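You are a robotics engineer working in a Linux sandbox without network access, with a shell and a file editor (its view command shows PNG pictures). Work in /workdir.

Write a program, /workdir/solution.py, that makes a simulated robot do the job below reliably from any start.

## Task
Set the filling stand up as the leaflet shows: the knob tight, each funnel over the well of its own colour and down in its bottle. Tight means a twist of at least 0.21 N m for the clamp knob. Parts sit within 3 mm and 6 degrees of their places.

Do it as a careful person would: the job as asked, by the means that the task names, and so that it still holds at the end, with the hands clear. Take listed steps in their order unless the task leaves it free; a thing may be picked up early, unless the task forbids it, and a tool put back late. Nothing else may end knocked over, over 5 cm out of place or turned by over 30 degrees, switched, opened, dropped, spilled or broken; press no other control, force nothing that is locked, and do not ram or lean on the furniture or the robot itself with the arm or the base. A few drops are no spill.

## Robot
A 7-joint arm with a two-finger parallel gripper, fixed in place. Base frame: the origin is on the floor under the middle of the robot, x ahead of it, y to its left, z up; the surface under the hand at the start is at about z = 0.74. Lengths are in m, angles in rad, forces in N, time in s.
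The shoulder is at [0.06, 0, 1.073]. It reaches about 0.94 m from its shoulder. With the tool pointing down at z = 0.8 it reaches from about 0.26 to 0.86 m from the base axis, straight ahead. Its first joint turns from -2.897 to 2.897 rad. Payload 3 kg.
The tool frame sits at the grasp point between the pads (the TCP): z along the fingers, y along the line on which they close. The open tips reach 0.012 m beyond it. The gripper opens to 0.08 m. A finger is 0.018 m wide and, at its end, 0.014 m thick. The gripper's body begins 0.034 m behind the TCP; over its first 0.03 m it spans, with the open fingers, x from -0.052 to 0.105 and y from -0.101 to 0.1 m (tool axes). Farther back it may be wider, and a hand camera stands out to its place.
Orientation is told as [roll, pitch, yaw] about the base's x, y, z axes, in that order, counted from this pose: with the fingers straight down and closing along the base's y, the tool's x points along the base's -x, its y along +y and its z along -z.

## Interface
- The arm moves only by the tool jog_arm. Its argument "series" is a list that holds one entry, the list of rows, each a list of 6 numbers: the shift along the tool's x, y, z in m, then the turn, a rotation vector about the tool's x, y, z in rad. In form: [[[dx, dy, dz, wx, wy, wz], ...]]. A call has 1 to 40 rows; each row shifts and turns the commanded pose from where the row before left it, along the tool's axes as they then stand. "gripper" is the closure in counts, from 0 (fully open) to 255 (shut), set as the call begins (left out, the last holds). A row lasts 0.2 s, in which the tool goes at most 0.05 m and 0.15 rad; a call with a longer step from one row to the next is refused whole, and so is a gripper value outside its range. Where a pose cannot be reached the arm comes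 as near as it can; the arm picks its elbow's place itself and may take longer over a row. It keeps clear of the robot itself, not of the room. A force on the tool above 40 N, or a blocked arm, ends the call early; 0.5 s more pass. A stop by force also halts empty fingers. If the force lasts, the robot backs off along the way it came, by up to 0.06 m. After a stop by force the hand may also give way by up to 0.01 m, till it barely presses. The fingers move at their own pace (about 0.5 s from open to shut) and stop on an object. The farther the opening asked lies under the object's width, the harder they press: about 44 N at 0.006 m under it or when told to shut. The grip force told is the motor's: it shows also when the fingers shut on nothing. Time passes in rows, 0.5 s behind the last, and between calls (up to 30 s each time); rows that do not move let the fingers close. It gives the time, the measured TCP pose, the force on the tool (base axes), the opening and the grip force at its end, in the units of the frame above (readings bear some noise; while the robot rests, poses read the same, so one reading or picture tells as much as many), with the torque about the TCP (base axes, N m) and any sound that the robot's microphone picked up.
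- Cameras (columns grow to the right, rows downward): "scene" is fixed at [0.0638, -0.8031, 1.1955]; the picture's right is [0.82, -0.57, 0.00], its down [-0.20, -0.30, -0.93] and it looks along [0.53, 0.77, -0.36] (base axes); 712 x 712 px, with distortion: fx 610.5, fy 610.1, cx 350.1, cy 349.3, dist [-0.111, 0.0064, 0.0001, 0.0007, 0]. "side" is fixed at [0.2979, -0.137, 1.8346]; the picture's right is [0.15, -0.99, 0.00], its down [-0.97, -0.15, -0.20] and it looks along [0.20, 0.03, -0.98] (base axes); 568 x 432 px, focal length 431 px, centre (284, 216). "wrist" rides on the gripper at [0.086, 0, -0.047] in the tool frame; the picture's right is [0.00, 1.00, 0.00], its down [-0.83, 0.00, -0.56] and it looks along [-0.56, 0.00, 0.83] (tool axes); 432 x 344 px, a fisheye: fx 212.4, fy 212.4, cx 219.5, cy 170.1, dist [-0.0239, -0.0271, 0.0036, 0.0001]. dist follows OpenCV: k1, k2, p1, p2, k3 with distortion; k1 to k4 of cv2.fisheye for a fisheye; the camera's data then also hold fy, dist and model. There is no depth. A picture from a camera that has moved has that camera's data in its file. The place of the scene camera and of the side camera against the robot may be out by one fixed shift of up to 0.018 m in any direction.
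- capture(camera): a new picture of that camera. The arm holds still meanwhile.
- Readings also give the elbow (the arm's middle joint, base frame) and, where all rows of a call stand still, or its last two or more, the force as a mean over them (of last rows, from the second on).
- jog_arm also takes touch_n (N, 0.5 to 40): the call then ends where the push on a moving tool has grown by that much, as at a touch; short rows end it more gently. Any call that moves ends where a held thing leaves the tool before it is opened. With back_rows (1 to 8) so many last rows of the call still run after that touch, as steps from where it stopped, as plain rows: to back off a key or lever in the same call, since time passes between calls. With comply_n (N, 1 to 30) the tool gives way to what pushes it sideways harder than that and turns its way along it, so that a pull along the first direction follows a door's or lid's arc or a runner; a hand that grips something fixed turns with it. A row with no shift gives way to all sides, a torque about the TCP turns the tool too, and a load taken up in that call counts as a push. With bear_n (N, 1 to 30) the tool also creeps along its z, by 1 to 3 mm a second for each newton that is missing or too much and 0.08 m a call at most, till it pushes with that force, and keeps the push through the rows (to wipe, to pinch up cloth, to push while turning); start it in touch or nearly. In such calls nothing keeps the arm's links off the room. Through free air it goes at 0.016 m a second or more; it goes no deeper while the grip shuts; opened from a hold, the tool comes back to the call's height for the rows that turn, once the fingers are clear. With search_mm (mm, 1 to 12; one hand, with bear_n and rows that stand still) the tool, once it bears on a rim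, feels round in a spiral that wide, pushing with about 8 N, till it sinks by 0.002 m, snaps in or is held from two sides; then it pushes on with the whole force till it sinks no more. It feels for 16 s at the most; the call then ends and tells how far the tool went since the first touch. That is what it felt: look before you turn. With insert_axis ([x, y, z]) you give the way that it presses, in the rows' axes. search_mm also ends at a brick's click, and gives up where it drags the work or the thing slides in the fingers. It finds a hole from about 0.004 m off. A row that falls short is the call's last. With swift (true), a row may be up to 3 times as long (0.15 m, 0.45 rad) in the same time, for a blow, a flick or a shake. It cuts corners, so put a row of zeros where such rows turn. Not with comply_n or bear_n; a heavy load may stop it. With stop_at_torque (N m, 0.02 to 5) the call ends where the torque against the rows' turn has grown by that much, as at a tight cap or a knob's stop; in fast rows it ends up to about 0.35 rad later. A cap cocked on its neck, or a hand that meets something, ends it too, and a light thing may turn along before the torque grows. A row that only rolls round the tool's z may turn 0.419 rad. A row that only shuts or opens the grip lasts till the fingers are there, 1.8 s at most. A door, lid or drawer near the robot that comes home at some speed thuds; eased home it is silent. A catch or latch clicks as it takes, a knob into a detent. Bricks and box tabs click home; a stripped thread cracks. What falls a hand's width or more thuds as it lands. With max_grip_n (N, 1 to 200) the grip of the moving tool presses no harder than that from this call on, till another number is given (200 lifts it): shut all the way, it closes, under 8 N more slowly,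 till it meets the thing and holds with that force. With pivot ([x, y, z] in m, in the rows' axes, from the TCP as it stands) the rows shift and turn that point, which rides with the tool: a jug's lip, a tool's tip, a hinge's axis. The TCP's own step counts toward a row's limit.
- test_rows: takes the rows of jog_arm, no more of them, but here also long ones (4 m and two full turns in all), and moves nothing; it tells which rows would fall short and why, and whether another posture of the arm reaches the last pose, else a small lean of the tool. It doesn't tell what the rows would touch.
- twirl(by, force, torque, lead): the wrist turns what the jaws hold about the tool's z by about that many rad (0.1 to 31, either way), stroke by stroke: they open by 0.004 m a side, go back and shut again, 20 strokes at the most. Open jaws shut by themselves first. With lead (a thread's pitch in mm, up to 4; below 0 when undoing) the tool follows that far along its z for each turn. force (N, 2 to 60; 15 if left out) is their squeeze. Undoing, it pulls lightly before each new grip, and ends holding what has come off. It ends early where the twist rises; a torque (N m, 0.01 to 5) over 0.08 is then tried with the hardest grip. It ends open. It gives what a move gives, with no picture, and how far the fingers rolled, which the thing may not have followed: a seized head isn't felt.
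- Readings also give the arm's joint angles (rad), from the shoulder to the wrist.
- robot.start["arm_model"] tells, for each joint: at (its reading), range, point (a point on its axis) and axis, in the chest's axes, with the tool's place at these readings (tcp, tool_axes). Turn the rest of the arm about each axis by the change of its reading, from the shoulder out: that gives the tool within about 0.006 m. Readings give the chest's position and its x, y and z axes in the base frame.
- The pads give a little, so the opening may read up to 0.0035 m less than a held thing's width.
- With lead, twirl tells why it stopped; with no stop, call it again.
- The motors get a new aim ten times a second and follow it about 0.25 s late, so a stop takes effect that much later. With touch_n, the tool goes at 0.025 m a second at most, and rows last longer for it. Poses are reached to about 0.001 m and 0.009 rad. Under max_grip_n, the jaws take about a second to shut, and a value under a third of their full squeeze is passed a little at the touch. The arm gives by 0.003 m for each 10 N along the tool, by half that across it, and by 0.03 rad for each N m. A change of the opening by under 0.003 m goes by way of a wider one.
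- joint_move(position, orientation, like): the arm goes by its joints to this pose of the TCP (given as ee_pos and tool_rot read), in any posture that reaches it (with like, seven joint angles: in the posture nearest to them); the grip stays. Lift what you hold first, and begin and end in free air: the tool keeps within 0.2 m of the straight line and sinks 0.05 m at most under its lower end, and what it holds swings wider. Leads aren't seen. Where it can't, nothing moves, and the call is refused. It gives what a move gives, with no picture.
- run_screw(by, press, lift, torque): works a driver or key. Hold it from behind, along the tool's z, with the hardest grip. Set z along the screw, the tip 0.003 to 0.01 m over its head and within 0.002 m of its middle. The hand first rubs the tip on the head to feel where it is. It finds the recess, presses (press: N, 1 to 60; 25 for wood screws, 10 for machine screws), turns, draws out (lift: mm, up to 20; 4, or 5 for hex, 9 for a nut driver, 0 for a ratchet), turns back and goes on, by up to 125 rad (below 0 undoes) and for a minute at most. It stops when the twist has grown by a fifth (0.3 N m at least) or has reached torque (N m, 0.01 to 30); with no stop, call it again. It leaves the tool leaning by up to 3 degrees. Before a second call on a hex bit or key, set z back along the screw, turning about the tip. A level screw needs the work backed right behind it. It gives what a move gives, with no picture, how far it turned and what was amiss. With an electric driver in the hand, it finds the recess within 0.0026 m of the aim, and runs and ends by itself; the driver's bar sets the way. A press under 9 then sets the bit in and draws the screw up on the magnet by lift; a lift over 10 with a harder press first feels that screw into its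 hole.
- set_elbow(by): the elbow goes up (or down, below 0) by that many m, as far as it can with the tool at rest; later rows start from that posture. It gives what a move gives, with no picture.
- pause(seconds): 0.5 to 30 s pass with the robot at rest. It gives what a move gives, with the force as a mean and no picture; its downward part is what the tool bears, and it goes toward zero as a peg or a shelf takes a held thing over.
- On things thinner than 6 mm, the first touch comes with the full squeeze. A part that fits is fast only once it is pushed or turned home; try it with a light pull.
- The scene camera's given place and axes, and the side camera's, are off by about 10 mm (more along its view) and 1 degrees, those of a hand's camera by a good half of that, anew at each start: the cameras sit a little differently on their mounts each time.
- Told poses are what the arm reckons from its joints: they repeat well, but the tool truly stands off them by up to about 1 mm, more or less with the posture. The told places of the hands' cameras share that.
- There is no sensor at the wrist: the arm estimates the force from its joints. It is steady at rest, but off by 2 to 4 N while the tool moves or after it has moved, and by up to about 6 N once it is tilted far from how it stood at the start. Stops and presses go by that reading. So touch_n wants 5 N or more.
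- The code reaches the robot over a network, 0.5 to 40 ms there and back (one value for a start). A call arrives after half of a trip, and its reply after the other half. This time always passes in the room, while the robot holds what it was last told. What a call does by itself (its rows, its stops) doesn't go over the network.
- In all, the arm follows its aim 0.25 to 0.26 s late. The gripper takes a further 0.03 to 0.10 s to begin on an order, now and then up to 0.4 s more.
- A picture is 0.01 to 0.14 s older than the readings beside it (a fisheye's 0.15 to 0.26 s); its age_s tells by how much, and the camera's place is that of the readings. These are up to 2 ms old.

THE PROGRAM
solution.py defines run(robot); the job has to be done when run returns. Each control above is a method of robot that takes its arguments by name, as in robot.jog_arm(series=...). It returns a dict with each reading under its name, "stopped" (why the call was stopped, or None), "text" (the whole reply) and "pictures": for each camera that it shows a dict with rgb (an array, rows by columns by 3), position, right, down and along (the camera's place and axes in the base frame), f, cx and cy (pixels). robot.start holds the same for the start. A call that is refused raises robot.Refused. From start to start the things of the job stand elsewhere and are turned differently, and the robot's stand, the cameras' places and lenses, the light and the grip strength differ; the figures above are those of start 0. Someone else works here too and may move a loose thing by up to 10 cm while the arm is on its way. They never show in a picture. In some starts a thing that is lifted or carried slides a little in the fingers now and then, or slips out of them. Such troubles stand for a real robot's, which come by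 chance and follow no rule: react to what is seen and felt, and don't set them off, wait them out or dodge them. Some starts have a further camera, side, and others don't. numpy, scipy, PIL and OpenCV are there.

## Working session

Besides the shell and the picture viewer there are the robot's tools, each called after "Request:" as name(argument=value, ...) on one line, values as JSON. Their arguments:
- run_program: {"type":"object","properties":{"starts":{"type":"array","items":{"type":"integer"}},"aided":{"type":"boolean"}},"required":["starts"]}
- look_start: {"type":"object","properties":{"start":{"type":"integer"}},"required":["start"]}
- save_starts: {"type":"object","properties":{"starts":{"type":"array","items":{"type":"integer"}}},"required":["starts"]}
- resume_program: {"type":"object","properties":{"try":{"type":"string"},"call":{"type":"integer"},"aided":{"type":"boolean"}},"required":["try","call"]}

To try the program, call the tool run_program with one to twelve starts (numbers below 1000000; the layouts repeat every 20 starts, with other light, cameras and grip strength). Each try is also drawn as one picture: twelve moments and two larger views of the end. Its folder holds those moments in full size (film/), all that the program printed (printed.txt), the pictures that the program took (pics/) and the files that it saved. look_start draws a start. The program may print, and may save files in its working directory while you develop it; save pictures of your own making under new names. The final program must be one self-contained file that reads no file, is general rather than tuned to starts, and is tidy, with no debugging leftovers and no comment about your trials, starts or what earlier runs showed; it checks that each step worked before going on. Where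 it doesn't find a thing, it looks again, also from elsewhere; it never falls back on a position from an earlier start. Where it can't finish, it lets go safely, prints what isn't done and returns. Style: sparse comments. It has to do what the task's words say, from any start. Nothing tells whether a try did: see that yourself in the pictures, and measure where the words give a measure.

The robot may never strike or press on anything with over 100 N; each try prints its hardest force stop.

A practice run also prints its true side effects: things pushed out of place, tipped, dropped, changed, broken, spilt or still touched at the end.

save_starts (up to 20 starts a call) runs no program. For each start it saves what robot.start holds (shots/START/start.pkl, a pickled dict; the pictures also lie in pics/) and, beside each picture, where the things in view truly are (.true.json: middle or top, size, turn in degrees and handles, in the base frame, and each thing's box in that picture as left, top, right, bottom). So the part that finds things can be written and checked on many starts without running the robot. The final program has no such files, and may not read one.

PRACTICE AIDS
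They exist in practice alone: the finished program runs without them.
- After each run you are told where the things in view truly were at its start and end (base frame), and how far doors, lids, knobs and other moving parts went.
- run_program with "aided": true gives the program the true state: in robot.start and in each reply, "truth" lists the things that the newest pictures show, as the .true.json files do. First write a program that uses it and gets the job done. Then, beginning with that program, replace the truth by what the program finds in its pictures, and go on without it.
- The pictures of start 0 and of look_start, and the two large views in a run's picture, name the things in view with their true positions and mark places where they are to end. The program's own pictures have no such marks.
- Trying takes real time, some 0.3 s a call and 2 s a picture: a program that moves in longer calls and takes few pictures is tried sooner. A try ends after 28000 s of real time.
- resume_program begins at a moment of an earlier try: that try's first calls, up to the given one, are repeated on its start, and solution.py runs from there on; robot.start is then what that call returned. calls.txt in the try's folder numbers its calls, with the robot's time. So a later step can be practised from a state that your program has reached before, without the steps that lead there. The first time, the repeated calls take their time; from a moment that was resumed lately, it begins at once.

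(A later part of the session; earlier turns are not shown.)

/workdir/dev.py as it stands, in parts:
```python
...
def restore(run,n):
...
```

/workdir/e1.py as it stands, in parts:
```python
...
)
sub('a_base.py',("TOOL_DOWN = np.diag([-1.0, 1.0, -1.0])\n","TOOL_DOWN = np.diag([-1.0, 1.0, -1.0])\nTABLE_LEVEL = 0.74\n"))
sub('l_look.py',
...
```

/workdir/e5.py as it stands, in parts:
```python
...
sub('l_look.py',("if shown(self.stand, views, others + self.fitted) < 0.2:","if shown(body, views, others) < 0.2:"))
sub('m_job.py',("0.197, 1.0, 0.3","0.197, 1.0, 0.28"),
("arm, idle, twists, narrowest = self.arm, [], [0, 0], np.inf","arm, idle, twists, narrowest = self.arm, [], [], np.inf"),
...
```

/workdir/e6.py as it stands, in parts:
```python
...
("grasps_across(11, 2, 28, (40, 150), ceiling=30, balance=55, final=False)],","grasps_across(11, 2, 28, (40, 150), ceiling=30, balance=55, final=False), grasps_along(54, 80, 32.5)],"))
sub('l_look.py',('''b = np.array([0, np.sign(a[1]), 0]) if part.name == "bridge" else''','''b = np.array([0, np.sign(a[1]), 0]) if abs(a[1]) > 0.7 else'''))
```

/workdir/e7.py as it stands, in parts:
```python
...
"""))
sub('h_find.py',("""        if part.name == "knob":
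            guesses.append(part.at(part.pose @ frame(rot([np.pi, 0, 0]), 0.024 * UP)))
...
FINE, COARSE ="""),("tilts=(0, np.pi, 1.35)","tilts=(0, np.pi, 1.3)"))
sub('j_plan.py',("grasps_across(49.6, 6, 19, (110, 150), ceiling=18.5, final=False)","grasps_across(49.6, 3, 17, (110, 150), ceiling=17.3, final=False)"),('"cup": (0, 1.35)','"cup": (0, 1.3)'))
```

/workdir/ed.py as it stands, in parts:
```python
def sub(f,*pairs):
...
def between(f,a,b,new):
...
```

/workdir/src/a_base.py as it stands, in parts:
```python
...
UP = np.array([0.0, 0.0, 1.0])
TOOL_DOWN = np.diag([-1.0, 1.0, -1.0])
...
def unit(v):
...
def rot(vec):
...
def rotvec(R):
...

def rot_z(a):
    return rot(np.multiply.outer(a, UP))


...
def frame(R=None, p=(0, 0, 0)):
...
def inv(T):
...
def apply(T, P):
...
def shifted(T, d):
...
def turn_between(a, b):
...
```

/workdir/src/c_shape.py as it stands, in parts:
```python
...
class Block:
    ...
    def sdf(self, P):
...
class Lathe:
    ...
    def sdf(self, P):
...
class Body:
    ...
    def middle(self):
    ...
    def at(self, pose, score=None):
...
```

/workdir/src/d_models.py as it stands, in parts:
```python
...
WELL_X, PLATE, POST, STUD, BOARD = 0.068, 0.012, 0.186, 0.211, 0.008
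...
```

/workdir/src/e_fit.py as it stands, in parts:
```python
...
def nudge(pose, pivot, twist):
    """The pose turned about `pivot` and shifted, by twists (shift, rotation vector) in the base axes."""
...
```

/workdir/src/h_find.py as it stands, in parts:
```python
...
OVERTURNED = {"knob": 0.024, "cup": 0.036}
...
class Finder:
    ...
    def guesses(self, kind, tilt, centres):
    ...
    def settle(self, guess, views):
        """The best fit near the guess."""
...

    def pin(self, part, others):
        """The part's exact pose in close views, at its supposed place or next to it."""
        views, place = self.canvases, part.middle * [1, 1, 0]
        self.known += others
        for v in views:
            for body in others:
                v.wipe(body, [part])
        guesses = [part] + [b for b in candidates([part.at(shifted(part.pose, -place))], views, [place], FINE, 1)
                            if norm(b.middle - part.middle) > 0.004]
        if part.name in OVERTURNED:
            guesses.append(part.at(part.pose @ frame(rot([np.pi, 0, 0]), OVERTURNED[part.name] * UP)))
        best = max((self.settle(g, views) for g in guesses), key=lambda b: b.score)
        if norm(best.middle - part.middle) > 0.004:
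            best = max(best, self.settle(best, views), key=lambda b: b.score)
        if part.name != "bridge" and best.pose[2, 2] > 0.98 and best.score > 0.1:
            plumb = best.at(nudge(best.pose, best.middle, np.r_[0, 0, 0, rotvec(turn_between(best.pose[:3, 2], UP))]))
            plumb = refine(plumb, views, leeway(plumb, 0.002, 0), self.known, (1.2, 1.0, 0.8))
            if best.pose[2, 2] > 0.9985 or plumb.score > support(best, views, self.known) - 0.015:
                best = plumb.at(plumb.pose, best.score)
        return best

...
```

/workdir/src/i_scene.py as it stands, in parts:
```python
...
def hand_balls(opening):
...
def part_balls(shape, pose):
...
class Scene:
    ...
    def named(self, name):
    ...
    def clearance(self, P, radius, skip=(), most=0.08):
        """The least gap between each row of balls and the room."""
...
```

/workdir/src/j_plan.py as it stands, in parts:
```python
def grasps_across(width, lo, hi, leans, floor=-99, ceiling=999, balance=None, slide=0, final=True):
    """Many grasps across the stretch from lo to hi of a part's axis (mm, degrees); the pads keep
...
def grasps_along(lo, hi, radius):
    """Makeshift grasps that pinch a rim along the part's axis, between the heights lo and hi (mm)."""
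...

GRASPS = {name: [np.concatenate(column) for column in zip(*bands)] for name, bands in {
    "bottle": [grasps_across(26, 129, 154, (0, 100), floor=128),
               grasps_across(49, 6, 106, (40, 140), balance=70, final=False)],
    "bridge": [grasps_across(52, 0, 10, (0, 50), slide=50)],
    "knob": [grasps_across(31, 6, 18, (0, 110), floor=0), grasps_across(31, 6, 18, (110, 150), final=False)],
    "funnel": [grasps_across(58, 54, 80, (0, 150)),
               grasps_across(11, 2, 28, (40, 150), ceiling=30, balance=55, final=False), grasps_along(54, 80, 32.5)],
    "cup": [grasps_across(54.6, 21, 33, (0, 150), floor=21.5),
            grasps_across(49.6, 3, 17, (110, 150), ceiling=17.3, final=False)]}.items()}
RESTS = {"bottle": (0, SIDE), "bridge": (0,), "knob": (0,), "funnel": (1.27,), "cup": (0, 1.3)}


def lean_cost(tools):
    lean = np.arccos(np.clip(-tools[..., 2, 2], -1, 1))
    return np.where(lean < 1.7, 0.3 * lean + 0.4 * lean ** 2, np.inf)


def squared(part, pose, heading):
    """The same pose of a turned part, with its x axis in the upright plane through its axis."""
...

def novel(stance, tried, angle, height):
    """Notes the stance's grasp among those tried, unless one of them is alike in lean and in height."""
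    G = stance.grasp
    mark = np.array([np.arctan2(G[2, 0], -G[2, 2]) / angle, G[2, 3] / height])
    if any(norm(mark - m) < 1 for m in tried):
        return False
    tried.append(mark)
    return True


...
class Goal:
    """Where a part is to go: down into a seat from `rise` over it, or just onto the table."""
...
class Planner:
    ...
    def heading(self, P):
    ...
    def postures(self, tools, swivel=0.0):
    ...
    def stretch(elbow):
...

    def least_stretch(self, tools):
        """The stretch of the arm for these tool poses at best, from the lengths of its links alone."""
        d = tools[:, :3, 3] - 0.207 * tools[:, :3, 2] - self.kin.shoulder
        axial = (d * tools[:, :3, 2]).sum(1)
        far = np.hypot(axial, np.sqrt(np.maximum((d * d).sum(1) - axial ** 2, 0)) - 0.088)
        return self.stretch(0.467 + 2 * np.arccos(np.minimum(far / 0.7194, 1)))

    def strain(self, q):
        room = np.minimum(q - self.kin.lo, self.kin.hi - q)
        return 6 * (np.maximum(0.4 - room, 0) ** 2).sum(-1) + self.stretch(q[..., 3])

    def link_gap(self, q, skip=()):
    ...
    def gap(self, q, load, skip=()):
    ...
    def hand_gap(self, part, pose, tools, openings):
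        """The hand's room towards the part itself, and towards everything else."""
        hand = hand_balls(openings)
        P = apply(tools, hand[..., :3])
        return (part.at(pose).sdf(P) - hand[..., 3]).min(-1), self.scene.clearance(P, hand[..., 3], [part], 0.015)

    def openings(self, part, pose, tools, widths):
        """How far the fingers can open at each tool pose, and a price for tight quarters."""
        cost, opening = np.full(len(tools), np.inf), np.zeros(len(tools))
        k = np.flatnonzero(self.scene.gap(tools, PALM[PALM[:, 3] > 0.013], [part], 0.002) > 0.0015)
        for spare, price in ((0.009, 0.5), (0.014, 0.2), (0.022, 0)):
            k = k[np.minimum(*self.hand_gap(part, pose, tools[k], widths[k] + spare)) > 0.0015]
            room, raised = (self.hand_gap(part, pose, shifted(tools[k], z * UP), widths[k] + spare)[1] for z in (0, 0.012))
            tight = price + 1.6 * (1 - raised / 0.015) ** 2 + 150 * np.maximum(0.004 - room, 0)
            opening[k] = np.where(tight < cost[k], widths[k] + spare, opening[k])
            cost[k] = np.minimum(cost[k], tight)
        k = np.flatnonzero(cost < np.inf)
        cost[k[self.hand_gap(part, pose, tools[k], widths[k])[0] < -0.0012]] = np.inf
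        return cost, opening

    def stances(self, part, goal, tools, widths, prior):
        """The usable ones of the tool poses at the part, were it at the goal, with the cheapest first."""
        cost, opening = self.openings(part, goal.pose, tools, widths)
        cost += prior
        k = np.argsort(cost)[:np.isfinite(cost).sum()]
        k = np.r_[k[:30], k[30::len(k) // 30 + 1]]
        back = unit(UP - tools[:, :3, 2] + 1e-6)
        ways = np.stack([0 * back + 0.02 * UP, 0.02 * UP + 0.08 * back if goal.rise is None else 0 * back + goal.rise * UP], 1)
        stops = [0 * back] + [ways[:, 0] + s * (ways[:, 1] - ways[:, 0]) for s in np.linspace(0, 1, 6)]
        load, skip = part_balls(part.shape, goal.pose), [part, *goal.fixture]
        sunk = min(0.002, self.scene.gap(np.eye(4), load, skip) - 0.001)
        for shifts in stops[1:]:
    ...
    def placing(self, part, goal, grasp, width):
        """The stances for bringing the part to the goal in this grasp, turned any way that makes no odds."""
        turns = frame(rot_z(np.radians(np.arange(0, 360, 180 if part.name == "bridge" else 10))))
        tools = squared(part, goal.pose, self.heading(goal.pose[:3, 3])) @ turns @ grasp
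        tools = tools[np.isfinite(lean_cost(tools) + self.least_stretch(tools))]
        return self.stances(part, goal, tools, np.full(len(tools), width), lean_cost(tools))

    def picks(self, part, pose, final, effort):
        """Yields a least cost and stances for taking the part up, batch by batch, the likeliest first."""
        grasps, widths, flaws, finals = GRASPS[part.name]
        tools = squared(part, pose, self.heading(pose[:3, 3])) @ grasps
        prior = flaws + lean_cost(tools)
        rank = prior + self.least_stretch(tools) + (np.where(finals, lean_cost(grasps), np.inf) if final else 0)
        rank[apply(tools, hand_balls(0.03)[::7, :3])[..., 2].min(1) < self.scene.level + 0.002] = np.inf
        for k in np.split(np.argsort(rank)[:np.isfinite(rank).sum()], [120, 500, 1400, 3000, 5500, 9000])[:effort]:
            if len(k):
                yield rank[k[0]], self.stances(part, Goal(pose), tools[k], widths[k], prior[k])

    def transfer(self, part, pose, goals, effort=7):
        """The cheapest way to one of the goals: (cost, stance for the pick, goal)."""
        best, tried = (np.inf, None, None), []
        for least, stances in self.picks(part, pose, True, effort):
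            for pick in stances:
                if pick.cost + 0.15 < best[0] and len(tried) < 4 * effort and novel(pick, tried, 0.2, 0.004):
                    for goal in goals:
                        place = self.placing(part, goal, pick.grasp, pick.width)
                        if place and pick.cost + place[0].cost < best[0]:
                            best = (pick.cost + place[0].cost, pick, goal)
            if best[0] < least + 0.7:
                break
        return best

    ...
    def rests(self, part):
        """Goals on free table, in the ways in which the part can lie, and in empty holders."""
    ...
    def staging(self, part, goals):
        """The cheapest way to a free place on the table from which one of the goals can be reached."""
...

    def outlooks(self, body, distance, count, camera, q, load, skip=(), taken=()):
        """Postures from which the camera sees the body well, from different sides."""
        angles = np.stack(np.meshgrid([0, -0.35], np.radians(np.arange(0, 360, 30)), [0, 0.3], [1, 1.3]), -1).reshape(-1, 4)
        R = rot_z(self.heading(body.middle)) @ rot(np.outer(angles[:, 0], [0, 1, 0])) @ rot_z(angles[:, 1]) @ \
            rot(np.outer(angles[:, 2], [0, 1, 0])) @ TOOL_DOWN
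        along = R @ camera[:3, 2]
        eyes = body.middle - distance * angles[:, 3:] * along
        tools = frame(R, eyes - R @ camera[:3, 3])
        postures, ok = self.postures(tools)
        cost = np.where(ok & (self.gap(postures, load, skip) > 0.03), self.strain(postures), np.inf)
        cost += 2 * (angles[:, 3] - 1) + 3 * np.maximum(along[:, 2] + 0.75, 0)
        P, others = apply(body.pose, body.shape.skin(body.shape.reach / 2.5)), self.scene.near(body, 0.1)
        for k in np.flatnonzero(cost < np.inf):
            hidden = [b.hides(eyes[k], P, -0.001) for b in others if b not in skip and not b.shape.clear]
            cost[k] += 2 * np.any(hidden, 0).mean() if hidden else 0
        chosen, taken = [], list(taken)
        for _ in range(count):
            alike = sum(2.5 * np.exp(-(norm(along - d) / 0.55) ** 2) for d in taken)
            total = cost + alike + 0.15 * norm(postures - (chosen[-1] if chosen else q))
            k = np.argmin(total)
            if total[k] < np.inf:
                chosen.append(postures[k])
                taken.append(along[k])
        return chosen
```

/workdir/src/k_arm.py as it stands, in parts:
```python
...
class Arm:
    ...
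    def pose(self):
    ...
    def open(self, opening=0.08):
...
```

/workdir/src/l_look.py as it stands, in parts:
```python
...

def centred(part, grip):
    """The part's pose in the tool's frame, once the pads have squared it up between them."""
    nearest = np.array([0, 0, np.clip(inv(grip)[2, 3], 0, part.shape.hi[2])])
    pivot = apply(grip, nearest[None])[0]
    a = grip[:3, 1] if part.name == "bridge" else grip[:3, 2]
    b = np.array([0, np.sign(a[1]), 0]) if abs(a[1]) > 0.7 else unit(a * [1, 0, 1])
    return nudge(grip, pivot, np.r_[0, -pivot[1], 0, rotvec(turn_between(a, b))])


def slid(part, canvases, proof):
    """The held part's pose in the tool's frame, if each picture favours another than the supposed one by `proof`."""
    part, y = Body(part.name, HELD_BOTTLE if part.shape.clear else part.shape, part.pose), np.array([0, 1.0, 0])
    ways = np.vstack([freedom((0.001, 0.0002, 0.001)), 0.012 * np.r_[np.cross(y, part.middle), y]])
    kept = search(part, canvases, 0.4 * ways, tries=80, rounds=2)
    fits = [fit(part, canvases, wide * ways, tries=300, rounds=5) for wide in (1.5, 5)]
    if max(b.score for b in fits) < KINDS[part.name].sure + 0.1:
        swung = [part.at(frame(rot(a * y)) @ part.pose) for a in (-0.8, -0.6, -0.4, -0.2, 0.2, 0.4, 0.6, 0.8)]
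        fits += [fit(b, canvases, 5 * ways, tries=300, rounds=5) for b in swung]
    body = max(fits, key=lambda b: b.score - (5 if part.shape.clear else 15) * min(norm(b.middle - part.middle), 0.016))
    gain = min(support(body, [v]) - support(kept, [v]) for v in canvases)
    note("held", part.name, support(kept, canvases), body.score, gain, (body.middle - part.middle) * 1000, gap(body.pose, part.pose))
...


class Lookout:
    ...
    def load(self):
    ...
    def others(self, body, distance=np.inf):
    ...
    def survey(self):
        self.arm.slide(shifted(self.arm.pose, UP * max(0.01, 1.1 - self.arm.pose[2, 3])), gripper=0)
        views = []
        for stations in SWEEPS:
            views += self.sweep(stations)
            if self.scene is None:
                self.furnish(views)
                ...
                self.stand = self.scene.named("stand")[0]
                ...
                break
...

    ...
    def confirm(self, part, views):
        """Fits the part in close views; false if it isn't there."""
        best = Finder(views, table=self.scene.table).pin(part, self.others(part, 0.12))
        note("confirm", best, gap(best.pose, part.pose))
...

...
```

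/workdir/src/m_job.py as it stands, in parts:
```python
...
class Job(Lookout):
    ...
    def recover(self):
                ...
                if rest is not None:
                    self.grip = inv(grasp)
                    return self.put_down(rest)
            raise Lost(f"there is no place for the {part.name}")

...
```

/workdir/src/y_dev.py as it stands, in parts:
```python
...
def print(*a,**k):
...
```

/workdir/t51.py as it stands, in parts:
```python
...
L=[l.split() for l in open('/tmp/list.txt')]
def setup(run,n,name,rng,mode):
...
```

View /workdir/v/a.png

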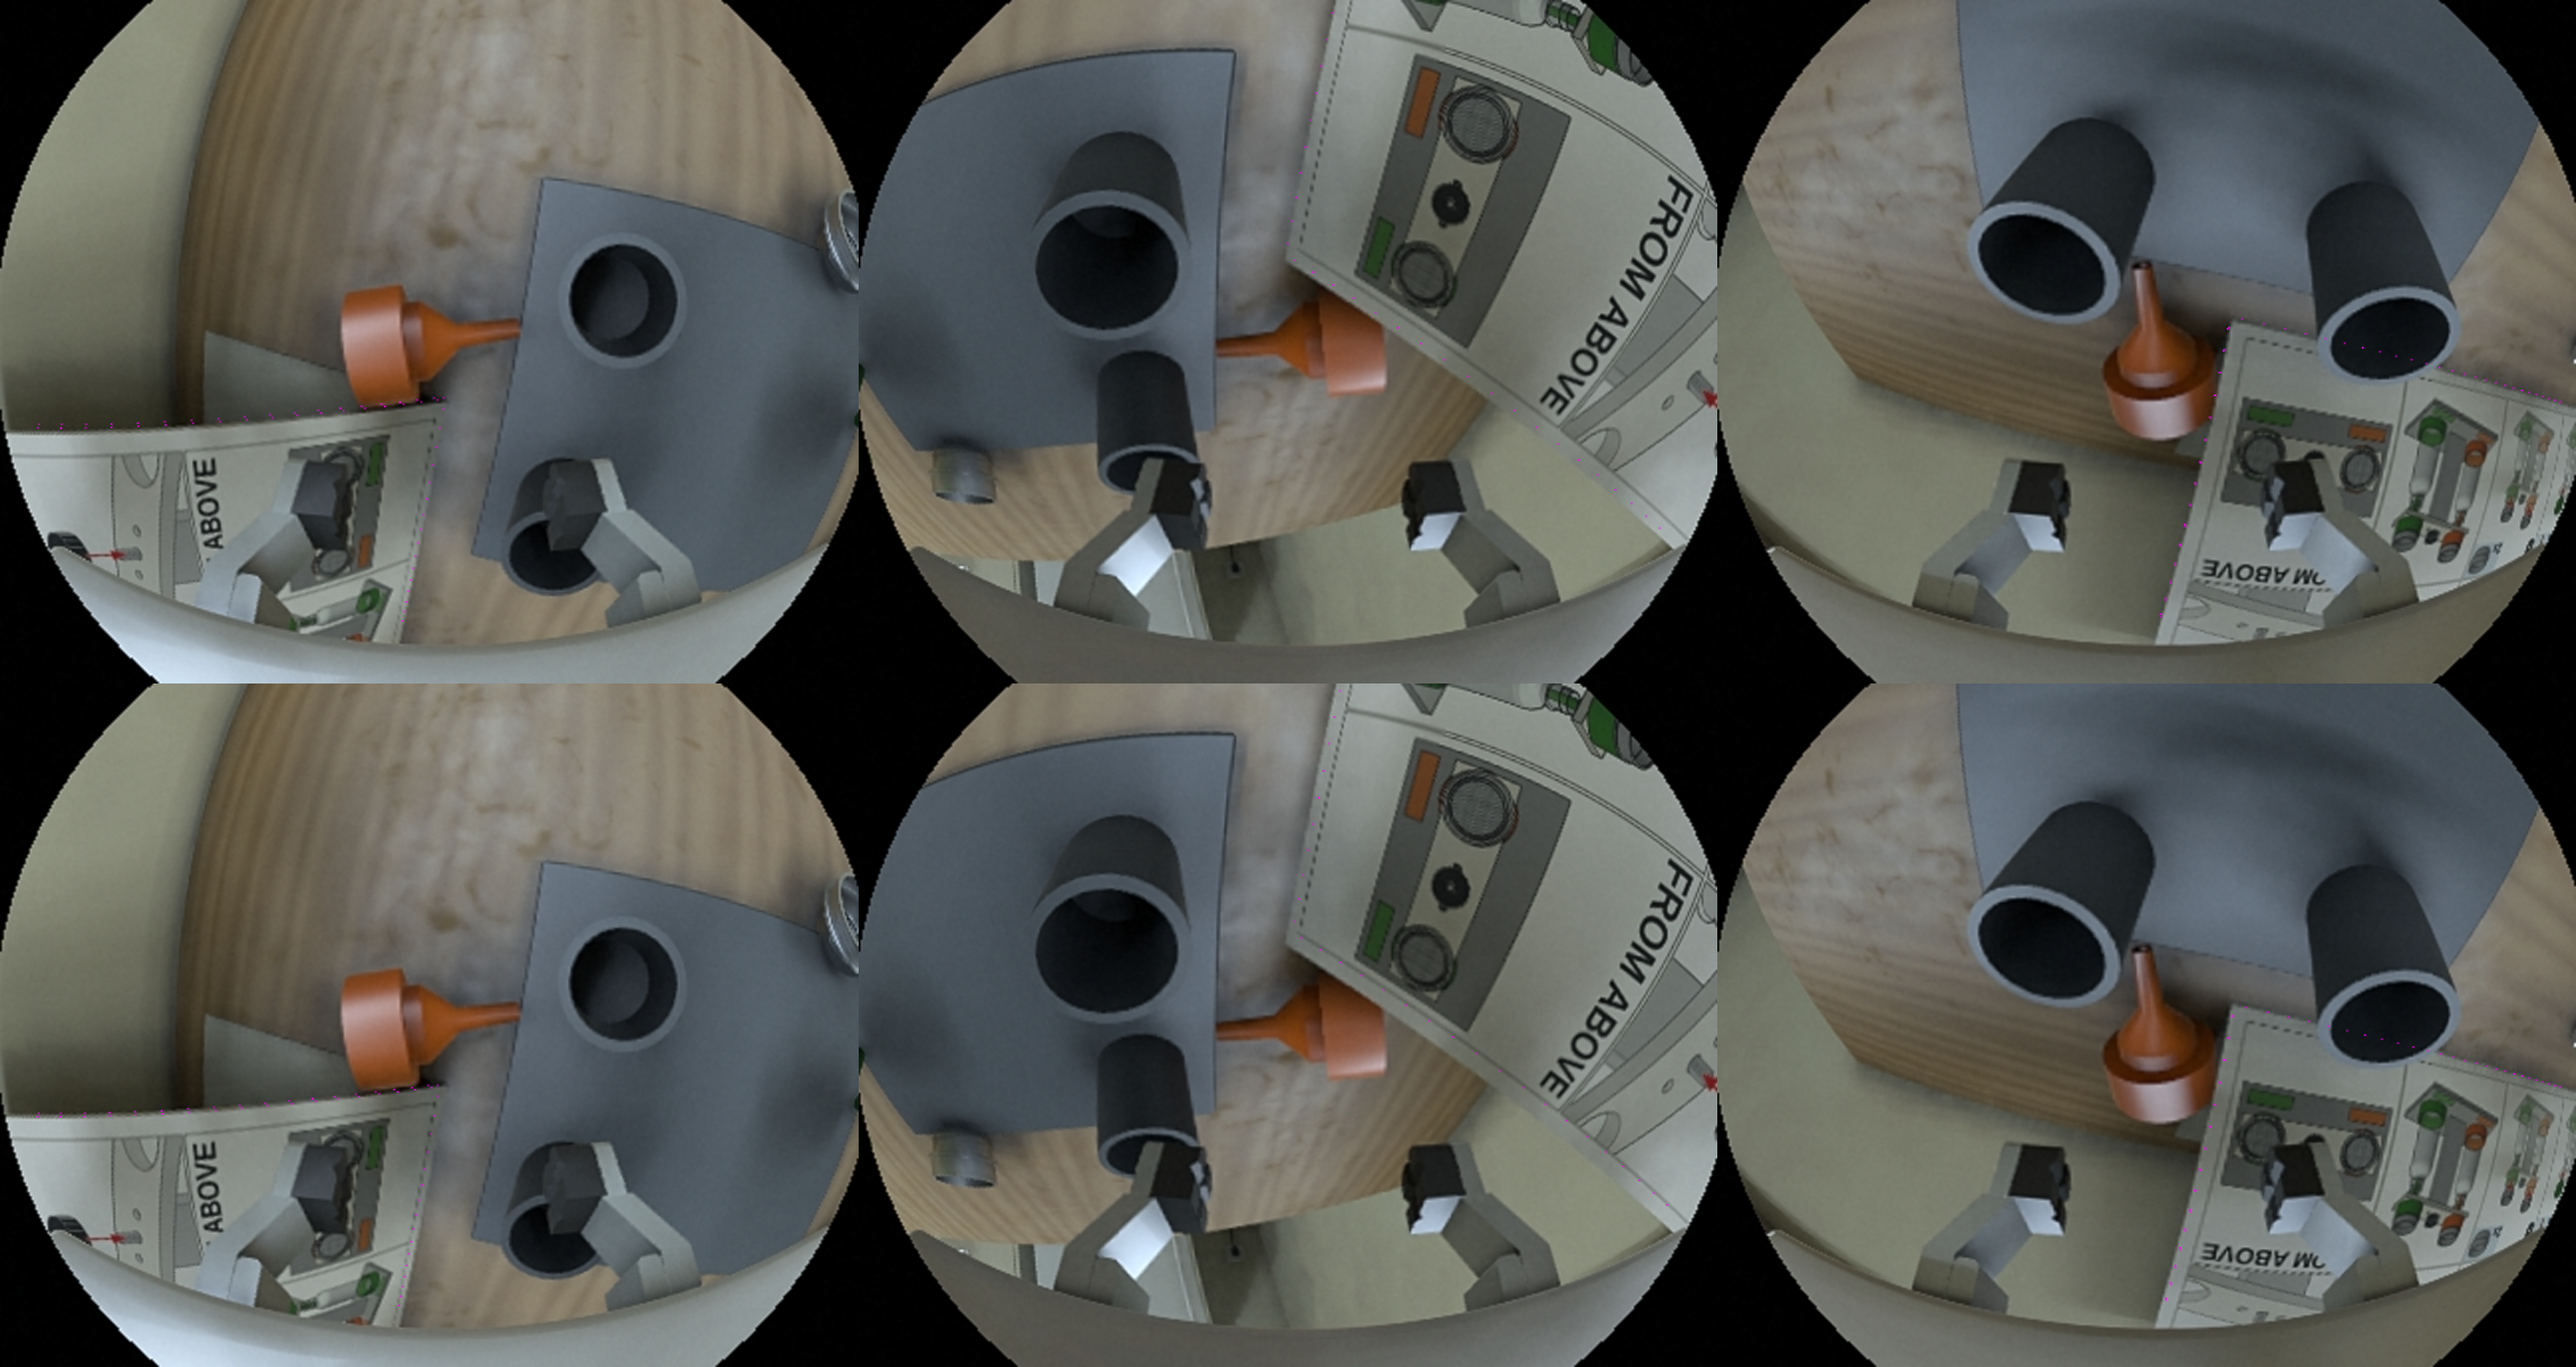

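```bash
cd /workdir && export OMP_NUM_THREADS=1 OPENBLAS_NUM_THREADS=1 && cat > e8.py <<'E'
from ed import *
sub('h_find.py',("""        if part.name in OVERTURNED:
            guesses.append(part.at(part.pose @ frame(rot([np.pi, 0, 0]), OVERTURNED[part.name] * UP)))
        best = max((self.settle(g, views) for g in guesses), key=lambda b: b.score)
""","""        if part.name in OVERTURNED and not felt:
            guesses.append(part.at(part.pose @ frame(rot([np.pi, 0, 0]), OVERTURNED[part.name] * UP)))
        best = max((self.settle(g, views) for g in guesses), key=lambda b: b.score + 0.03 * b.pose[2, 2])
"""),("def pin(self, part, others):","def pin(self, part, others, felt):"))
sub('l_look.py',("""pin(part, self.others(part, 0.12))""","""pin(part, self.others(part, 0.12), part is self.felt)"""),
("""        views = []
        for q in self.planner.outlooks(body, distance, count, camera, self.arm.q, self.load(), [self.held]):
""","""        views = []
        for q in self.planner.outlooks(body, distance, count, camera, self.arm.q, self.load(), self.held):
"""))
between('j_plan.py',"    def outlooks(","        postures, ok = self.postures(tools)\n        cost = np.where(ok & (self.gap(postures",'''    def outlooks(self, body, distance, count, camera, q, load, held):
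        """Postures from which the camera sees the body well, from different sides, and past what is held."""
        options = [0, -0.35], np.radians(np.arange(0, 360, 30)), [0, 0.3], [1, 1.3], [-0.65, 0.65] if held else [0]
        lean, yaw, pitch, far, aside = (a.ravel() for a in np.meshgrid(*options))
        R = rot_z(self.heading(body.middle)) @ rot_y(lean) @ rot_z(yaw) @ rot_y(pitch) @ TOOL_DOWN
        along, skip = (R @ camera[:3, :3] @ rot_y(aside))[:, :, 2], [held]
        eyes = body.middle - distance * far[:, None] * along
        tools = frame(R, eyes - R @ camera[:3, 3])
''')
sub('j_plan.py',("2 * (angles[:, 3] - 1)","2 * (far - 1)"),("chosen, taken = [], list(taken)","chosen, taken = [], []"))
sub('a_base.py',("def rot_z(a):","""def rot_y(a):
    return rot(np.multiply.outer(a, [0, 1, 0]))


def rot_z(a):"""))
E
cat ed.py; python3 e8.py; sed -n '/def outlooks/,$p' src/j_plan.py; grep -n "rot(\[0, \|rot(np.outer" src/[a-w]*.py
```

```text
def sub(f,*pairs):
    f='/workdir/src/'+f; s=open(f).read()
    for a,b in pairs:
        assert a in s,(f,a)
        s=s.replace(a,b)
    open(f,'w').write(s)
def between(f,a,b,new):
    f='/workdir/src/'+f; s=open(f).read(); i=s.index(a); j=s.index(b,i) if b else len(s)
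    open(f,'w').write(s[:i]+new+s[j:])
    def outlooks(self, body, distance, count, camera, q, load, held):
        """Postures from which the camera sees the body well, from different sides, and past what is held."""
        options = [0, -0.35], np.radians(np.arange(0, 360, 30)), [0, 0.3], [1, 1.3], [-0.65, 0.65] if held else [0]
        lean, yaw, pitch, far, aside = (a.ravel() for a in np.meshgrid(*options))
        R = rot_z(self.heading(body.middle)) @ rot_y(lean) @ rot_z(yaw) @ rot_y(pitch) @ TOOL_DOWN
        along, skip = (R @ camera[:3, :3] @ rot_y(aside))[:, :, 2], [held]
        eyes = body.middle - distance * far[:, None] * along
        tools = frame(R, eyes - R @ camera[:3, 3])
        postures, ok = self.postures(tools)
        cost = np.where(ok & (self.gap(postures, load, skip) > 0.03), self.strain(postures), np.inf)
        cost += 2 * (far - 1) + 3 * np.maximum(along[:, 2] + 0.75, 0)
        P, others = apply(body.pose, body.shape.skin(body.shape.reach / 2.5)), self.scene.near(body, 0.1)
        for k in np.flatnonzero(cost < np.inf):
            hidden = [b.hides(eyes[k], P, -0.001) for b in others if b not in skip and not b.shape.clear]
            cost[k] += 2 * np.any(hidden, 0).mean() if hidden else 0
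        chosen, taken = [], []
        for _ in range(count):
            alike = sum(2.5 * np.exp(-(norm(along - d) / 0.55) ** 2) for d in taken)
            total = cost + alike + 0.15 * norm(postures - (chosen[-1] if chosen else q))
            k = np.argmin(total)
            if total[k] < np.inf:
                chosen.append(postures[k])
                taken.append(along[k])
        return chosen
src/h_find.py:5:    R = rot_z(yaw) @ rot([0, tilt, 0])
src/j_plan.py:20:        frame(rot(np.outer(np.radians(lean), [0, 1, 0])) @ TOOL_DOWN, np.c_[x + along, 0 * x, h] / 1000)
src/l_look.py:86:            tool = frame(turn @ rot([0, pitch, 0]) @ rot_z(yaw) @ TOOL_DOWN,
```

```bash
cd /workdir && export OMP_NUM_THREADS=1 OPENBLAS_NUM_THREADS=1 && cat > e9.py <<'E'
from ed import *
sub('h_find.py',("rot([0, tilt, 0])","rot_y(tilt)"))
sub('l_look.py',("rot([0, pitch, 0])","rot_y(pitch)"))
sub('j_plan.py',("rot(np.outer(np.radians(lean), [0, 1, 0]))","rot_y(np.radians(lean))"))
between('j_plan.py',"    def least_stretch(","    def strain(",'''    def reach_left(self, tools):
        """How much farther the arm could reach than to these tool poses, from the lengths of its links alone."""
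        d = tools[:, :3, 3] - 0.207 * tools[:, :3, 2] - self.kin.shoulder
        axial = (d * tools[:, :3, 2]).sum(1)
        return ARM_SPAN - np.hypot(axial, np.sqrt(np.maximum((d * d).sum(1) - axial ** 2, 0)) - 0.088)

    def least_stretch(self, tools):
        return self.stretch(0.467 + 2 * np.arccos(np.minimum(1 - self.reach_left(tools) / ARM_SPAN, 1)))

''')
sub('j_plan.py',('RESTS = {','ARM_SPAN = 0.7194\nRESTS = {'),
("""        hand = hand_balls(openings)
        P = apply(tools, hand[..., :3])
        return (part.at(pose).sdf(P) - hand[..., 3]).min(-1), self.scene.clearance(P, hand[..., 3], [part], 0.015)
""","""        hand = hand_balls(openings)
        P = apply(tools, hand[..., :3])
        return (part.at(pose).sdf(P) - hand[..., 3]).min(-1), self.scene.clearance(P, hand[..., 3], [part], 0.015)
"""),
("""        k = np.flatnonzero(cost < np.inf)
        cost[k[self.hand_gap(part, pose, tools[k], widths[k])[0] < -0.0012]] = np.inf
""",""),
("def stances(self, part, goal, tools, widths, prior):","def stances(self, part, goal, tools, widths, prior, play=0.0):"),
("self.openings(part, goal.pose, tools, widths)\n        cost += prior","self.openings(part, goal.pose, tools, widths + play)\n        cost += prior"),
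("def lean_cost(tools):",'''def clasps(part, grasps, widths):
    """Whether the shut hand meets the part with its pads alone."""
    hand = hand_balls(widths)
    return (part.shape.sdf(apply(grasps, hand[..., :3])) - hand[..., 3]).min(-1) > -0.0012


def lean_cost(tools):'''))
between('j_plan.py',"    def picks(","    def transfer(",'''    def wiggled(self, part, pose, tools, widths, prior):
        """Stances near these grasps, shifted and skewed round by round towards more room and reach."""
        rng, limits = np.random.default_rng(0), np.array([0.002, 0.004, 0.002, 0.3, 0.12, 0.3])
        k, x = np.arange(len(tools)), np.zeros((len(tools), 6))
        for scatter in 0.4 * 0.85 ** np.arange(14):
            x = np.clip(x + rng.normal(0, scatter, x.shape) * limits, -limits, limits)
            moved, skew = tools[k] @ frame(rot(x[:, 3:]), x[:, :3]), np.hypot(x[:, 3], x[:, 5])
            room = np.minimum(*self.hand_gap(part, pose, moved, widths[k] + 0.009 + 0.03 * skew))
            cost = prior[k] + 4 * skew
            best = np.argsort(0.001 * cost - np.minimum(np.minimum(room, self.reach_left(moved)), 0.008))[:60]
            k, x = k[best].repeat(10), x[best].repeat(10, 0)
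        return self.stances(part, Goal(pose), moved[best], widths[k[::10]], cost[best], 0.03 * skew[best])

    def picks(self, part, pose, final, effort):
        """Yields a least cost and stances for taking the part up, batch by batch, the likeliest first."""
        grasps, widths, flaws, finals = GRASPS[part.name]
        tools = squared(part, pose, self.heading(pose[:3, 3])) @ grasps
        prior = flaws + lean_cost(tools)
        prior[apply(tools, hand_balls(0.03)[::7, :3])[..., 2].min(1) < self.scene.level + 0.002] = np.inf
        fit_for_use = prior + (np.where(finals, lean_cost(grasps), np.inf) if final else 0)
        rank = fit_for_use + self.least_stretch(tools)
        for k in np.split(np.argsort(rank)[:np.isfinite(rank).sum()], [120, 500, 1400, 3000, 5500, 9000])[:effort]:
            k = k[clasps(part, grasps[k], widths[k])]
            if len(k):
                yield rank[k[0]], self.stances(part, Goal(pose), tools[k], widths[k], prior[k])
        for width in np.unique(widths) if effort > 6 else ():
            k = np.flatnonzero((widths == width) & (fit_for_use < np.inf) & (self.reach_left(tools) > -0.04))
            k = k[::len(k) // 1500 + 1]
            k = k[clasps(part, grasps[k], widths[k])]
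            if len(k):
                yield 0, self.wiggled(part, pose, tools[k], widths[k], prior[k])

''')
E
python3 e9.py; cat > t67.py <<'E'
from dev import *
def plan(job,part,seats):
    P=job.planner; goals=[job.goal(part,s) for s in seats]; t=time.time()
    cost,stance,goal=P.transfer(part,part.pose,goals); c0=cost
    if cost>3: cost,stance,goal=min((cost-1,stance,goal),P.staging(part,goals),key=lambda p:p[0])
    print('direct %.2f cost %.2f'%(c0,cost),'%.0fs'%(time.time()-t))
    if stance:
        print('  pick %.2f'%stance.cost,'w',stance.width,'op %.4f'%stance.opening,'rise',goal.rise,'gaps',np.ravel(P.hand_gap(part,part.pose,stance.tool[None],np.array([stance.opening])))*1000,'q',stance.q.round(2),'reach',P.reach_left(stance.tool[None])); print(stance.grasp)
for run,n in (('027_start119',305),('024_start59',400)):
    job=restore(run,n); part=[f for f in job.scene.named('funnel') if f.pose[2,2]<0.9][0]
    plan(job,part,[frame(None,(-WELL_X,0,0.143))])
job=restore('027_start100',224); plan(job,job.scene.named('knob')[0],[frame(None,(0,0,0.2047))])
E
python3 t67.py; grep -h "confirm knob.* t1[0-9][0-9]" runs/*/notes.txt | head
```

```text
direct inf cost inf 10s
direct inf cost inf 9s
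direct 2.85 cost 2.85 3s
  pick 2.69 w 0.031 op 0.0606 rise 0.0515 gaps [14.1044  7.0813] q [-0.88  1.2   0.76  1.06 -0.74  0.78 -3.46] reach [0.009]
[[ 0.927   0.1176  0.3561  0.0008]
 [ 0.1354 -0.9905 -0.0253  0.001 ]
 [ 0.3497  0.0717 -0.9341  0.0253]
 [ 0.      0.      0.      1.    ]]
361 confirm knob 0.53 err[399.2, 221.9, -199.4] t104.2/0; (2.4mm 5.0deg)
247 confirm knob 0.07 err[0.4, -1.0, 8.3] t167.5/0; (25.3mm 167.9deg)
320 confirm knob 0.16 err[-1.5, -1.2, 7.5] t164.2/0; (24.9mm 164.4deg)
```

```bash
cd /workdir && export OMP_NUM_THREADS=1 OPENBLAS_NUM_THREADS=1 && cat > t68.py <<'E'
from dev import *
job=restore('027_start119',305); part=[f for f in job.scene.named('funnel') if f.pose[2,2]<0.9][0]; P=job.planner
st=P.stances
def spy(part,goal,tools,widths,prior,play=0.0):
    r=st(part,goal,tools,widths,prior,play)
    if np.ndim(play):
        own,oth=P.hand_gap(part,goal.pose,tools,widths+play+0.009); rl=P.reach_left(tools)
        print(widths[0],len(r),'own',own[:4]*1000,'oth',oth[:4]*1000,'reach',rl[:4]*1000,'play',play[:4]*1000)
        c,o=P.openings(part,goal.pose,tools,widths+play); print('  open',np.isfinite(c).sum(),c[:4])
        q,ok=P.postures(tools); print('  ik',ok.sum(),q[0],P.link_gap(q[:4],[part]))
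        back=unit(UP-tools[0,:3,2]); 
        for s in [0.01*UP,0.02*UP]+[0.02*UP+a*0.08*back for a in (0.2,0.4,0.6,1)]:
            print('  ',np.ravel(P.hand_gap(part,goal.pose,shifted(tools[:1],s),widths[:1]+play[:1]+0.009))*1000,P.scene.gap(frame(None,s),part_balls(part.shape,goal.pose),[part],0.01))
        print('  load',P.scene.gap(np.eye(4),part_balls(part.shape,goal.pose),[part]))
    return r
P.stances=spy
for least,s in P.picks(part,part.pose,False,7): print(least,len(s))
E
python3 t68.py
```

```text
1.3386155462028233 0
0.011 0 own [2.6834 3.0959 3.8955 2.3215] oth [-4.1152 -4.1152 -4.0548 -4.2896] reach [-4.1109 -4.1881 -4.2876 -4.2799] play [10.6075 10.5071 10.4761 10.4764]
  open 0 [inf inf inf inf]
  ik 0 [ 0.4148  1.4888 -0.0868  0.5585 -0.0147  0.6669 -0.2912] [0.0683 0.0675 0.0679 0.0668]
   [ 3.4393 -2.1527] 0.0012654534475891287
   [4.1129 1.3899] -0.00023459539162712373
   [12.5591  9.2624] 0.001954363177877484
   [21.0057 15.    ] 0.0034819880597232733
   [34.707 15.   ] 0.008625529143962557
   [64.3109 15.    ] 0.01
  load -0.0003063840759388037
0 0
0.026 203 own [1.8657 1.8657 1.8657 1.7343] oth [2.0347 1.824  2.1687 2.1188] reach [3.2251 3.2472 2.8589 3.5812] play [7.9474 7.8765 8.3337 7.5085]
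  open 55 [1.288  1.3414 1.0877 1.2569]
  ik 60 [ 0.4493  1.4475 -0.0972  0.6555 -0.071   0.3804  1.2399] [0.0513 0.051  0.0517 0.0506]
   [5.4382 4.8991] 0.0012654534475891287
   [7.8955 5.5276] -0.00023459539162712373
   [22.6845 12.5284] 0.0007177975336166782
   [38.2372 15.    ] 0.002299448646978525
   [53.9823 15.    ] 0.01
   [85.3893 15.    ] 0.01
  load -0.0003063840759388037
0 203
0.058 0 own [7.3 7.7 7.7 7.7] oth [-4.9903 -4.9903 -4.9399 -4.9677] reach [-4.9713 -5.0473 -4.1337 -4.9096] play [8.8305 8.5296 9.3368 9.1772]
  open 0 [inf inf inf inf]
  ik 0 [ 0.1059  1.6279  0.7713  0.6072 -0.6423  0.3649 -3.5477] [0.0176 0.0177 0.0169 0.019 ]
   [ 6.9    -2.8246] 0.0012654534475891287
   [8.9    1.3584] -0.00023459539162712373
   [17.3     8.1838] 4.745582702836426e-05
   [27.7304 15.    ] 0.007103198658125824
   [40.3894 15.    ] 0.01
   [68.6415 15.    ] 0.01
  load -0.0003063840759388037
0 0
```

```bash
cd /workdir && export OMP_NUM_THREADS=1 OPENBLAS_NUM_THREADS=1 && cat > e10.py <<'E'
from ed import *
s=open('src/l_look.py').read(); i=s.index('def centred('); j=s.index('def slid(')
c=s[i:j]; open('src/l_look.py','w').write(s[:i]+s[j:])
sub('j_plan.py',("def novel(",c+"def novel("),
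("""        tools = squared(part, goal.pose, self.heading(goal.pose[:3, 3])) @ turns @ grasp
""","""        tools = squared(part, goal.pose, self.heading(goal.pose[:3, 3])) @ turns @ inv(centred(part, inv(grasp)))
"""),
("""            cost = prior[k] + 4 * skew
            best = np.argsort(0.001 * cost - np.minimum(np.minimum(room, self.reach_left(moved)), 0.008))[:60]
""","""            cost = prior[k] + 4 * skew + 100 * np.hypot(x[:, 0], x[:, 2])
            best = np.argsort(0.001 * cost - np.minimum(np.minimum(room, self.reach_left(moved) + 0.001), 0.005))[:60]
"""))
sub('m_job.py',("self.grip = inv(grasp)\n","self.grip = centred(part, inv(grasp))\n"))
E
python3 e10.py; python3 t67.py
```

```text
direct inf cost inf 8s
direct inf cost inf 7s
direct inf cost inf 4s
```

```bash
cd /workdir && export OMP_NUM_THREADS=1 OPENBLAS_NUM_THREADS=1 && python3 t68.py | grep -A3 "^0.026"; sed -e "s/027_start119',305/027_start100',224/; s/part=\[f for.*\[0\]; P/part=job.scene.named('knob')[0]; P/; s/False,7/True,7/" t68.py > t69.py; python3 t69.py
```

```text
0.026 108 own [1.8657 1.8657 2.0689 1.9898] oth [1.8489 2.123  2.0452 2.0057] reach [2.3668 2.6993 1.0191 1.4851] play [7.8465 8.2141 9.2719 9.0553]
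  open 56 [1.2547 1.0513 0.903  0.7753]
  ik 60 [ 0.4407  1.4575 -0.0792  0.6293 -0.0598  0.4069  1.2144] [0.0532 0.0519 0.0559 0.0539]
   [5.4382 5.3103] 0.0012654534475891287
0.5337904066225947 0
1.1171905638738708 0
2.4269197490241314 0
0.031 0 own [5.1 5.1 5.1 5.1] oth [5.845  5.7768 6.3695 5.913 ] reach [4.1694 4.3598 4.8646 5.6033] play [2.2301 2.2808 2.18   2.2143]
  open 60 [0.0596 0.0596 0.0755 0.1021]
  ik 0 [-0.8841  1.6279  1.1831  0.7642 -1.2674  0.9067 -3.5477] [0.08 0.08 0.08 0.08]
   [ 5.1522 11.3506] 0.008932561204060496
   [11.4036 15.    ] 0.01
   [26.7125 15.    ] 0.01
   [42.8864 15.    ] 0.01
   [59.2893 15.    ] 0.01
   [92.5851 15.    ] 0.01
  load -0.0010674387959395126
0 0
```

```bash
cd /workdir && export OMP_NUM_THREADS=1 OPENBLAS_NUM_THREADS=1 && cat > t70.py <<'E'
from dev import *
job=restore('027_start119',305); part=[f for f in job.scene.named('funnel') if f.pose[2,2]<0.9][0]; P=job.planner
S=[s for l,st in P.picks(part,part.pose,False,7) for s in st]; s=S[0]; print(len(S),s.cost,s.opening); print(s.grasp)
g=inv(centred(part,inv(s.grasp))); print(g)
for sp in (0,0.009,0.014,0.022):
    H=hand_balls(0.026+sp); d=part.shape.sdf(apply(g,H[:,:3]))-H[:,3]; print(sp,d.min(),H[d.argmin()])
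print([len(P.placing(part,r,s.grasp,s.width)) for r in P.rests(part)])
E
python3 t70.py
```

```text
108 4.120077680706827 0.056595462854653715
[[ 0.3949 -0.2559  0.8824 -0.0315]
 [ 0.8928 -0.1198 -0.4343  0.0135]
 [ 0.2169  0.9592  0.1812  0.063 ]
 [ 0.      0.      0.      1.    ]]
[[ 0.4232 -0.      0.906  -0.0306]
 [ 0.906   0.     -0.4232  0.0139]
 [ 0.      1.      0.      0.063 ]
 [ 0.      0.      0.      1.    ]]
0 -0.003999999999193799 [-0.005  0.017  0.008  0.004]
0.009 0.00039999999906478127 [0.005  0.0215 0.008  0.004 ]
0.014 0.003199999999064792 [0.005 0.024 0.008 0.004]
0.022 0.007199999999064809 [0.005 0.028 0.008 0.004]
[0, 0, 0, 0, 0, 0, 0, 0, 0, 0, 0, 0, 0, 0, 0, 0, 0]
```

```bash
cd /workdir && export OMP_NUM_THREADS=1 OPENBLAS_NUM_THREADS=1 && cat > e11.py <<'E'
from ed import *
between('j_plan.py',"def centred(","def novel(",'''def centred(part, grip):
    """The part's pose in the tool's frame, once the pads have squared it up between them."""
    a = grip[:3, 1] if part.name == "bridge" else grip[:3, 2]
    endwise = abs(a[1]) > 0.7
    b = np.array([0, np.sign(a[1]), 0]) if endwise else unit(a * [1, 0, 1])
    height = np.mean(RIM) / 1000 if endwise and part.name == "funnel" else np.clip(inv(grip)[2, 3], 0, part.shape.hi[2])
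    pivot = apply(grip, height * UP[None])[0]
    return nudge(grip, pivot, np.r_[0, -pivot[1], 0, rotvec(turn_between(a, b))])


''')
sub('j_plan.py',("GRASPS = {name","RIM = (54, 80)\nGRASPS = {name"),("grasps_across(58, 54, 80, (0, 150))","grasps_across(58, *RIM, (0, 150))"),("grasps_along(54, 80, 32.5)","grasps_along(*RIM, 32.5)"),
("""        k, x = np.arange(len(tools)), np.zeros((len(tools), 6))
""","""        q, ok = self.postures(shifted(tools, 0.05 * unit(self.kin.shoulder - pose[:3, 3])))
        k, x, prior = np.flatnonzero(ok), np.zeros((ok.sum(), 6)), prior + np.minimum(self.strain(q), 2)
        if not len(k):
            return []
"""))
E
python3 e11.py; python3 t67.py
```

```text
direct inf cost 5.07 14s
  pick 4.23 w 0.026 op 0.0483 rise None gaps [2.4754 2.8629] q [ 0.47  1.03 -0.09  1.18 -0.08  0.27 -1.9 ] reach [0.0031]
[[-0.3979  0.2522  0.8821 -0.0311]
 [-0.8957  0.1015 -0.433   0.0147]
 [-0.1987 -0.9623  0.1855  0.063 ]
 [ 0.      0.      0.      1.    ]]
direct inf cost 5.20 15s
  pick 4.35 w 0.026 op 0.0576 rise None gaps [4.3626 2.186 ] q [ 0.45  1.04 -0.07  1.16 -0.06  0.28 -1.9 ] reach [0.0014]
[[-0.3689  0.2803  0.8862 -0.0323]
 [-0.8967  0.1436 -0.4187  0.0123]
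 [-0.2446 -0.9491  0.1984  0.063 ]
 [ 0.      0.      0.      1.    ]]
direct 2.59 cost 2.59 2s
  pick 2.42 w 0.031 op 0.0547 rise 0.0515 gaps [11.3     4.8992] q [-0.84  1.16  0.64  1.07 -0.53  0.73 -3.47] reach [0.0075]
[[ 0.9279  0.0416  0.3704  0.0002]
 [ 0.0397 -0.9991  0.0126  0.0003]
 [ 0.3706  0.003  -0.9288  0.0204]
 [ 0.      0.      0.      1.    ]]
```

```bash
cd /workdir && export OMP_NUM_THREADS=1 OPENBLAS_NUM_THREADS=1 && ls /tmp/list.txt && (timeout 500 python3 t51.py 0 100 > /tmp/f1.txt & timeout 500 python3 t51.py 100 200 > /tmp/f2.txt; wait); cat /tmp/f1.txt /tmp/f2.txt | wc -l; grep -h "FAIL\|LOOP" /tmp/f1.txt /tmp/f2.txt; cat /tmp/f1.txt /tmp/f2.txt | awk '{print $NF}' | sort -n | tail -5 | tr '\n' ' '
```

```text
/tmp/list.txt
199
8 023_start38 funnel t180 r0.94 []  FAIL 3s
41 022_start33 funnel t180 r0.94 []  FAIL 4s
46 022_start44 funnel t0 r0.95 []  FAIL 3s
106 022_start44 funnel t0 r0.94 [('tube board', 68)]  FAIL 4s
118 023_start51 knob t180 r0.69 []  FAIL 5s
125 022_start37 knob t180 r0.51 [('stand', 15)]  FAIL 4s
133 023_start43 funnel t73 r0.89 [('leaflet', 11)]  FAIL 4s
138 023_start51 funnel t180 r0.92 [('tube board', 41)]  FAIL 5s
162 022_start34 funnel t0 r0.93 [('leaflet', 32)]  FAIL 5s
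198 023_start51 knob t90 r0.74 [('leaflet', 13)]  FAIL 4s
16s 17s 19s 19s 19s 
```

```bash
cd /workdir && export OMP_NUM_THREADS=1 OPENBLAS_NUM_THREADS=1 && grep -h "knob t180\|knob t90" /tmp/f1.txt /tmp/f2.txt; cat > t71.py <<'E'
from t51 import *
seed=int(sys.argv[1])
rng=np.random.default_rng(seed); run,n=L[seed%20]; name=rng.choice(['bottle','bottle','bridge','knob','funnel','funnel','cup','cup'])
job,part,seats,tilt=setup(run,n,str(name),rng,0); P=job.planner
print(part.middle,[(b.name,round(float(b.sdf(part.middle[None])[0]),3)) for b in job.scene.bodies])
rests=P.rests(part)
for l,st in P.picks(part,part.pose,False,7):
    print(l,len(st))
    for s in st[:3]:
        print('  ',s.cost,np.degrees(np.arccos(-s.tool[2,2])),s.grasp[:3,3],[len(P.placing(part,r,s.grasp,s.width)) for r in rests])
E
python3 t71.py 118
```

```text
9 023_start39 knob t180 r0.44 []  2.8 1.2 5s
51 023_start41 knob t180 r0.72 [('tube board', 2)]  2.5 1.2 6s
62 022_start34 knob t90 r0.72 []  1.2 0s
92 023_start42 knob t90 r0.53 []  1.2 0s
118 023_start51 knob t180 r0.69 []  FAIL 5s
119 023_start52 knob t180 r0.48 [('stand', 4), ('tube board', 5)]  2.9 1.2 8s
125 022_start37 knob t180 r0.51 [('stand', 15)]  FAIL 4s
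131 023_start41 knob t90 r0.71 [('tube board', 33)]  1.2 0s
137 023_start49 knob t180 r0.50 []  2.8 1.2 6s
141 022_start33 knob t90 r0.62 []  2.8 2s
158 023_start51 knob t180 r0.65 [('stand', 15)]  3.7 1.2 9s
163 022_start35 knob t180 r0.61 [('tube board', 2), ('cup', 22)]  2.9 1.2 7s
198 023_start51 knob t90 r0.74 [('leaflet', 13)]  FAIL 4s
199 023_start52 knob t90 r0.41 []  2.4 2s
[ 0.7492 -0.0019  0.7495] [('leaflet', 0.06), ('prop', 0.06), ('stand', 0.059), ('tube board', 0.307), ('bridge', 0.201), ('ring board', 0.054), ('funnel', 0.303), ('funnel', 0.522), ('cup', 0.596), ('cup', 0.348), ('knob', 0.004), ('bottle', 0.108), ('bottle', 0.21)]
0.3028355257866644 0
0.7220130494513102 6
   1.1873636977085669 39.661667176684176 [-0.0001  0.0001  0.0002] [0, 0, 0, 0, 0, 0, 0, 0, 0, 0, 0, 0, 0, 0, 0, 0, 0, 0, 0, 0, 0, 0, 0, 0, 0, 0, 0, 0, 0, 0, 0, 0]
   1.321720284305238 30.112954902423986 [-0.0006  0.0005  0.0018] [0, 0, 0, 0, 0, 0, 0, 0, 0, 0, 0, 0, 0, 0, 0, 0, 0, 0, 0, 0, 0, 0, 0, 0, 0, 0, 0, 0, 0, 0, 0, 0]
   1.3326226594250894 45.00000000000001 [0.    0.    0.001] [0, 0, 0, 0, 0, 0, 0, 0, 0, 0, 0, 0, 0, 0, 0, 0, 10, 2, 2, 2, 2, 10, 10, 2, 0, 2, 2, 2, 2, 10, 10, 10]
1.3610181948690965 1
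   1.4500650485569324 51.75136063264534 [-0.0028  0.0031  0.0003] [0, 0, 0, 0, 0, 0, 0, 0, 0, 0, 0, 0, 0, 0, 0, 0, 4, 4, 4, 4, 4, 4, 20, 4, 4, 4, 4, 4, 4, 4, 20, 4]
0 19
   1.6607430785474118 25.02993604023212 [ 0.     -0.0002 -0.0012] [0, 0, 0, 0, 0, 0, 0, 0, 0, 0, 0, 0, 0, 0, 0, 0, 0, 0, 0, 0, 0, 0, 0, 0, 0, 0, 0, 0, 0, 0, 0, 0]
   1.6761777314175517 24.976324295295232 [-0.0005 -0.0007 -0.0015] [0, 0, 0, 0, 0, 0, 0, 0, 0, 0, 0, 0, 0, 0, 0, 0, 0, 0, 0, 0, 0, 0, 0, 0, 0, 0, 0, 0, 0, 0, 0, 0]
   1.6788957008026684 25.20735012794883 [-0.     -0.0003 -0.0011] [0, 0, 0, 0, 0, 0, 0, 0, 0, 0, 0, 0, 0, 0, 0, 0, 0, 0, 0, 0, 0, 0, 0, 0, 0, 0, 0, 0, 0, 0, 0, 0]
```

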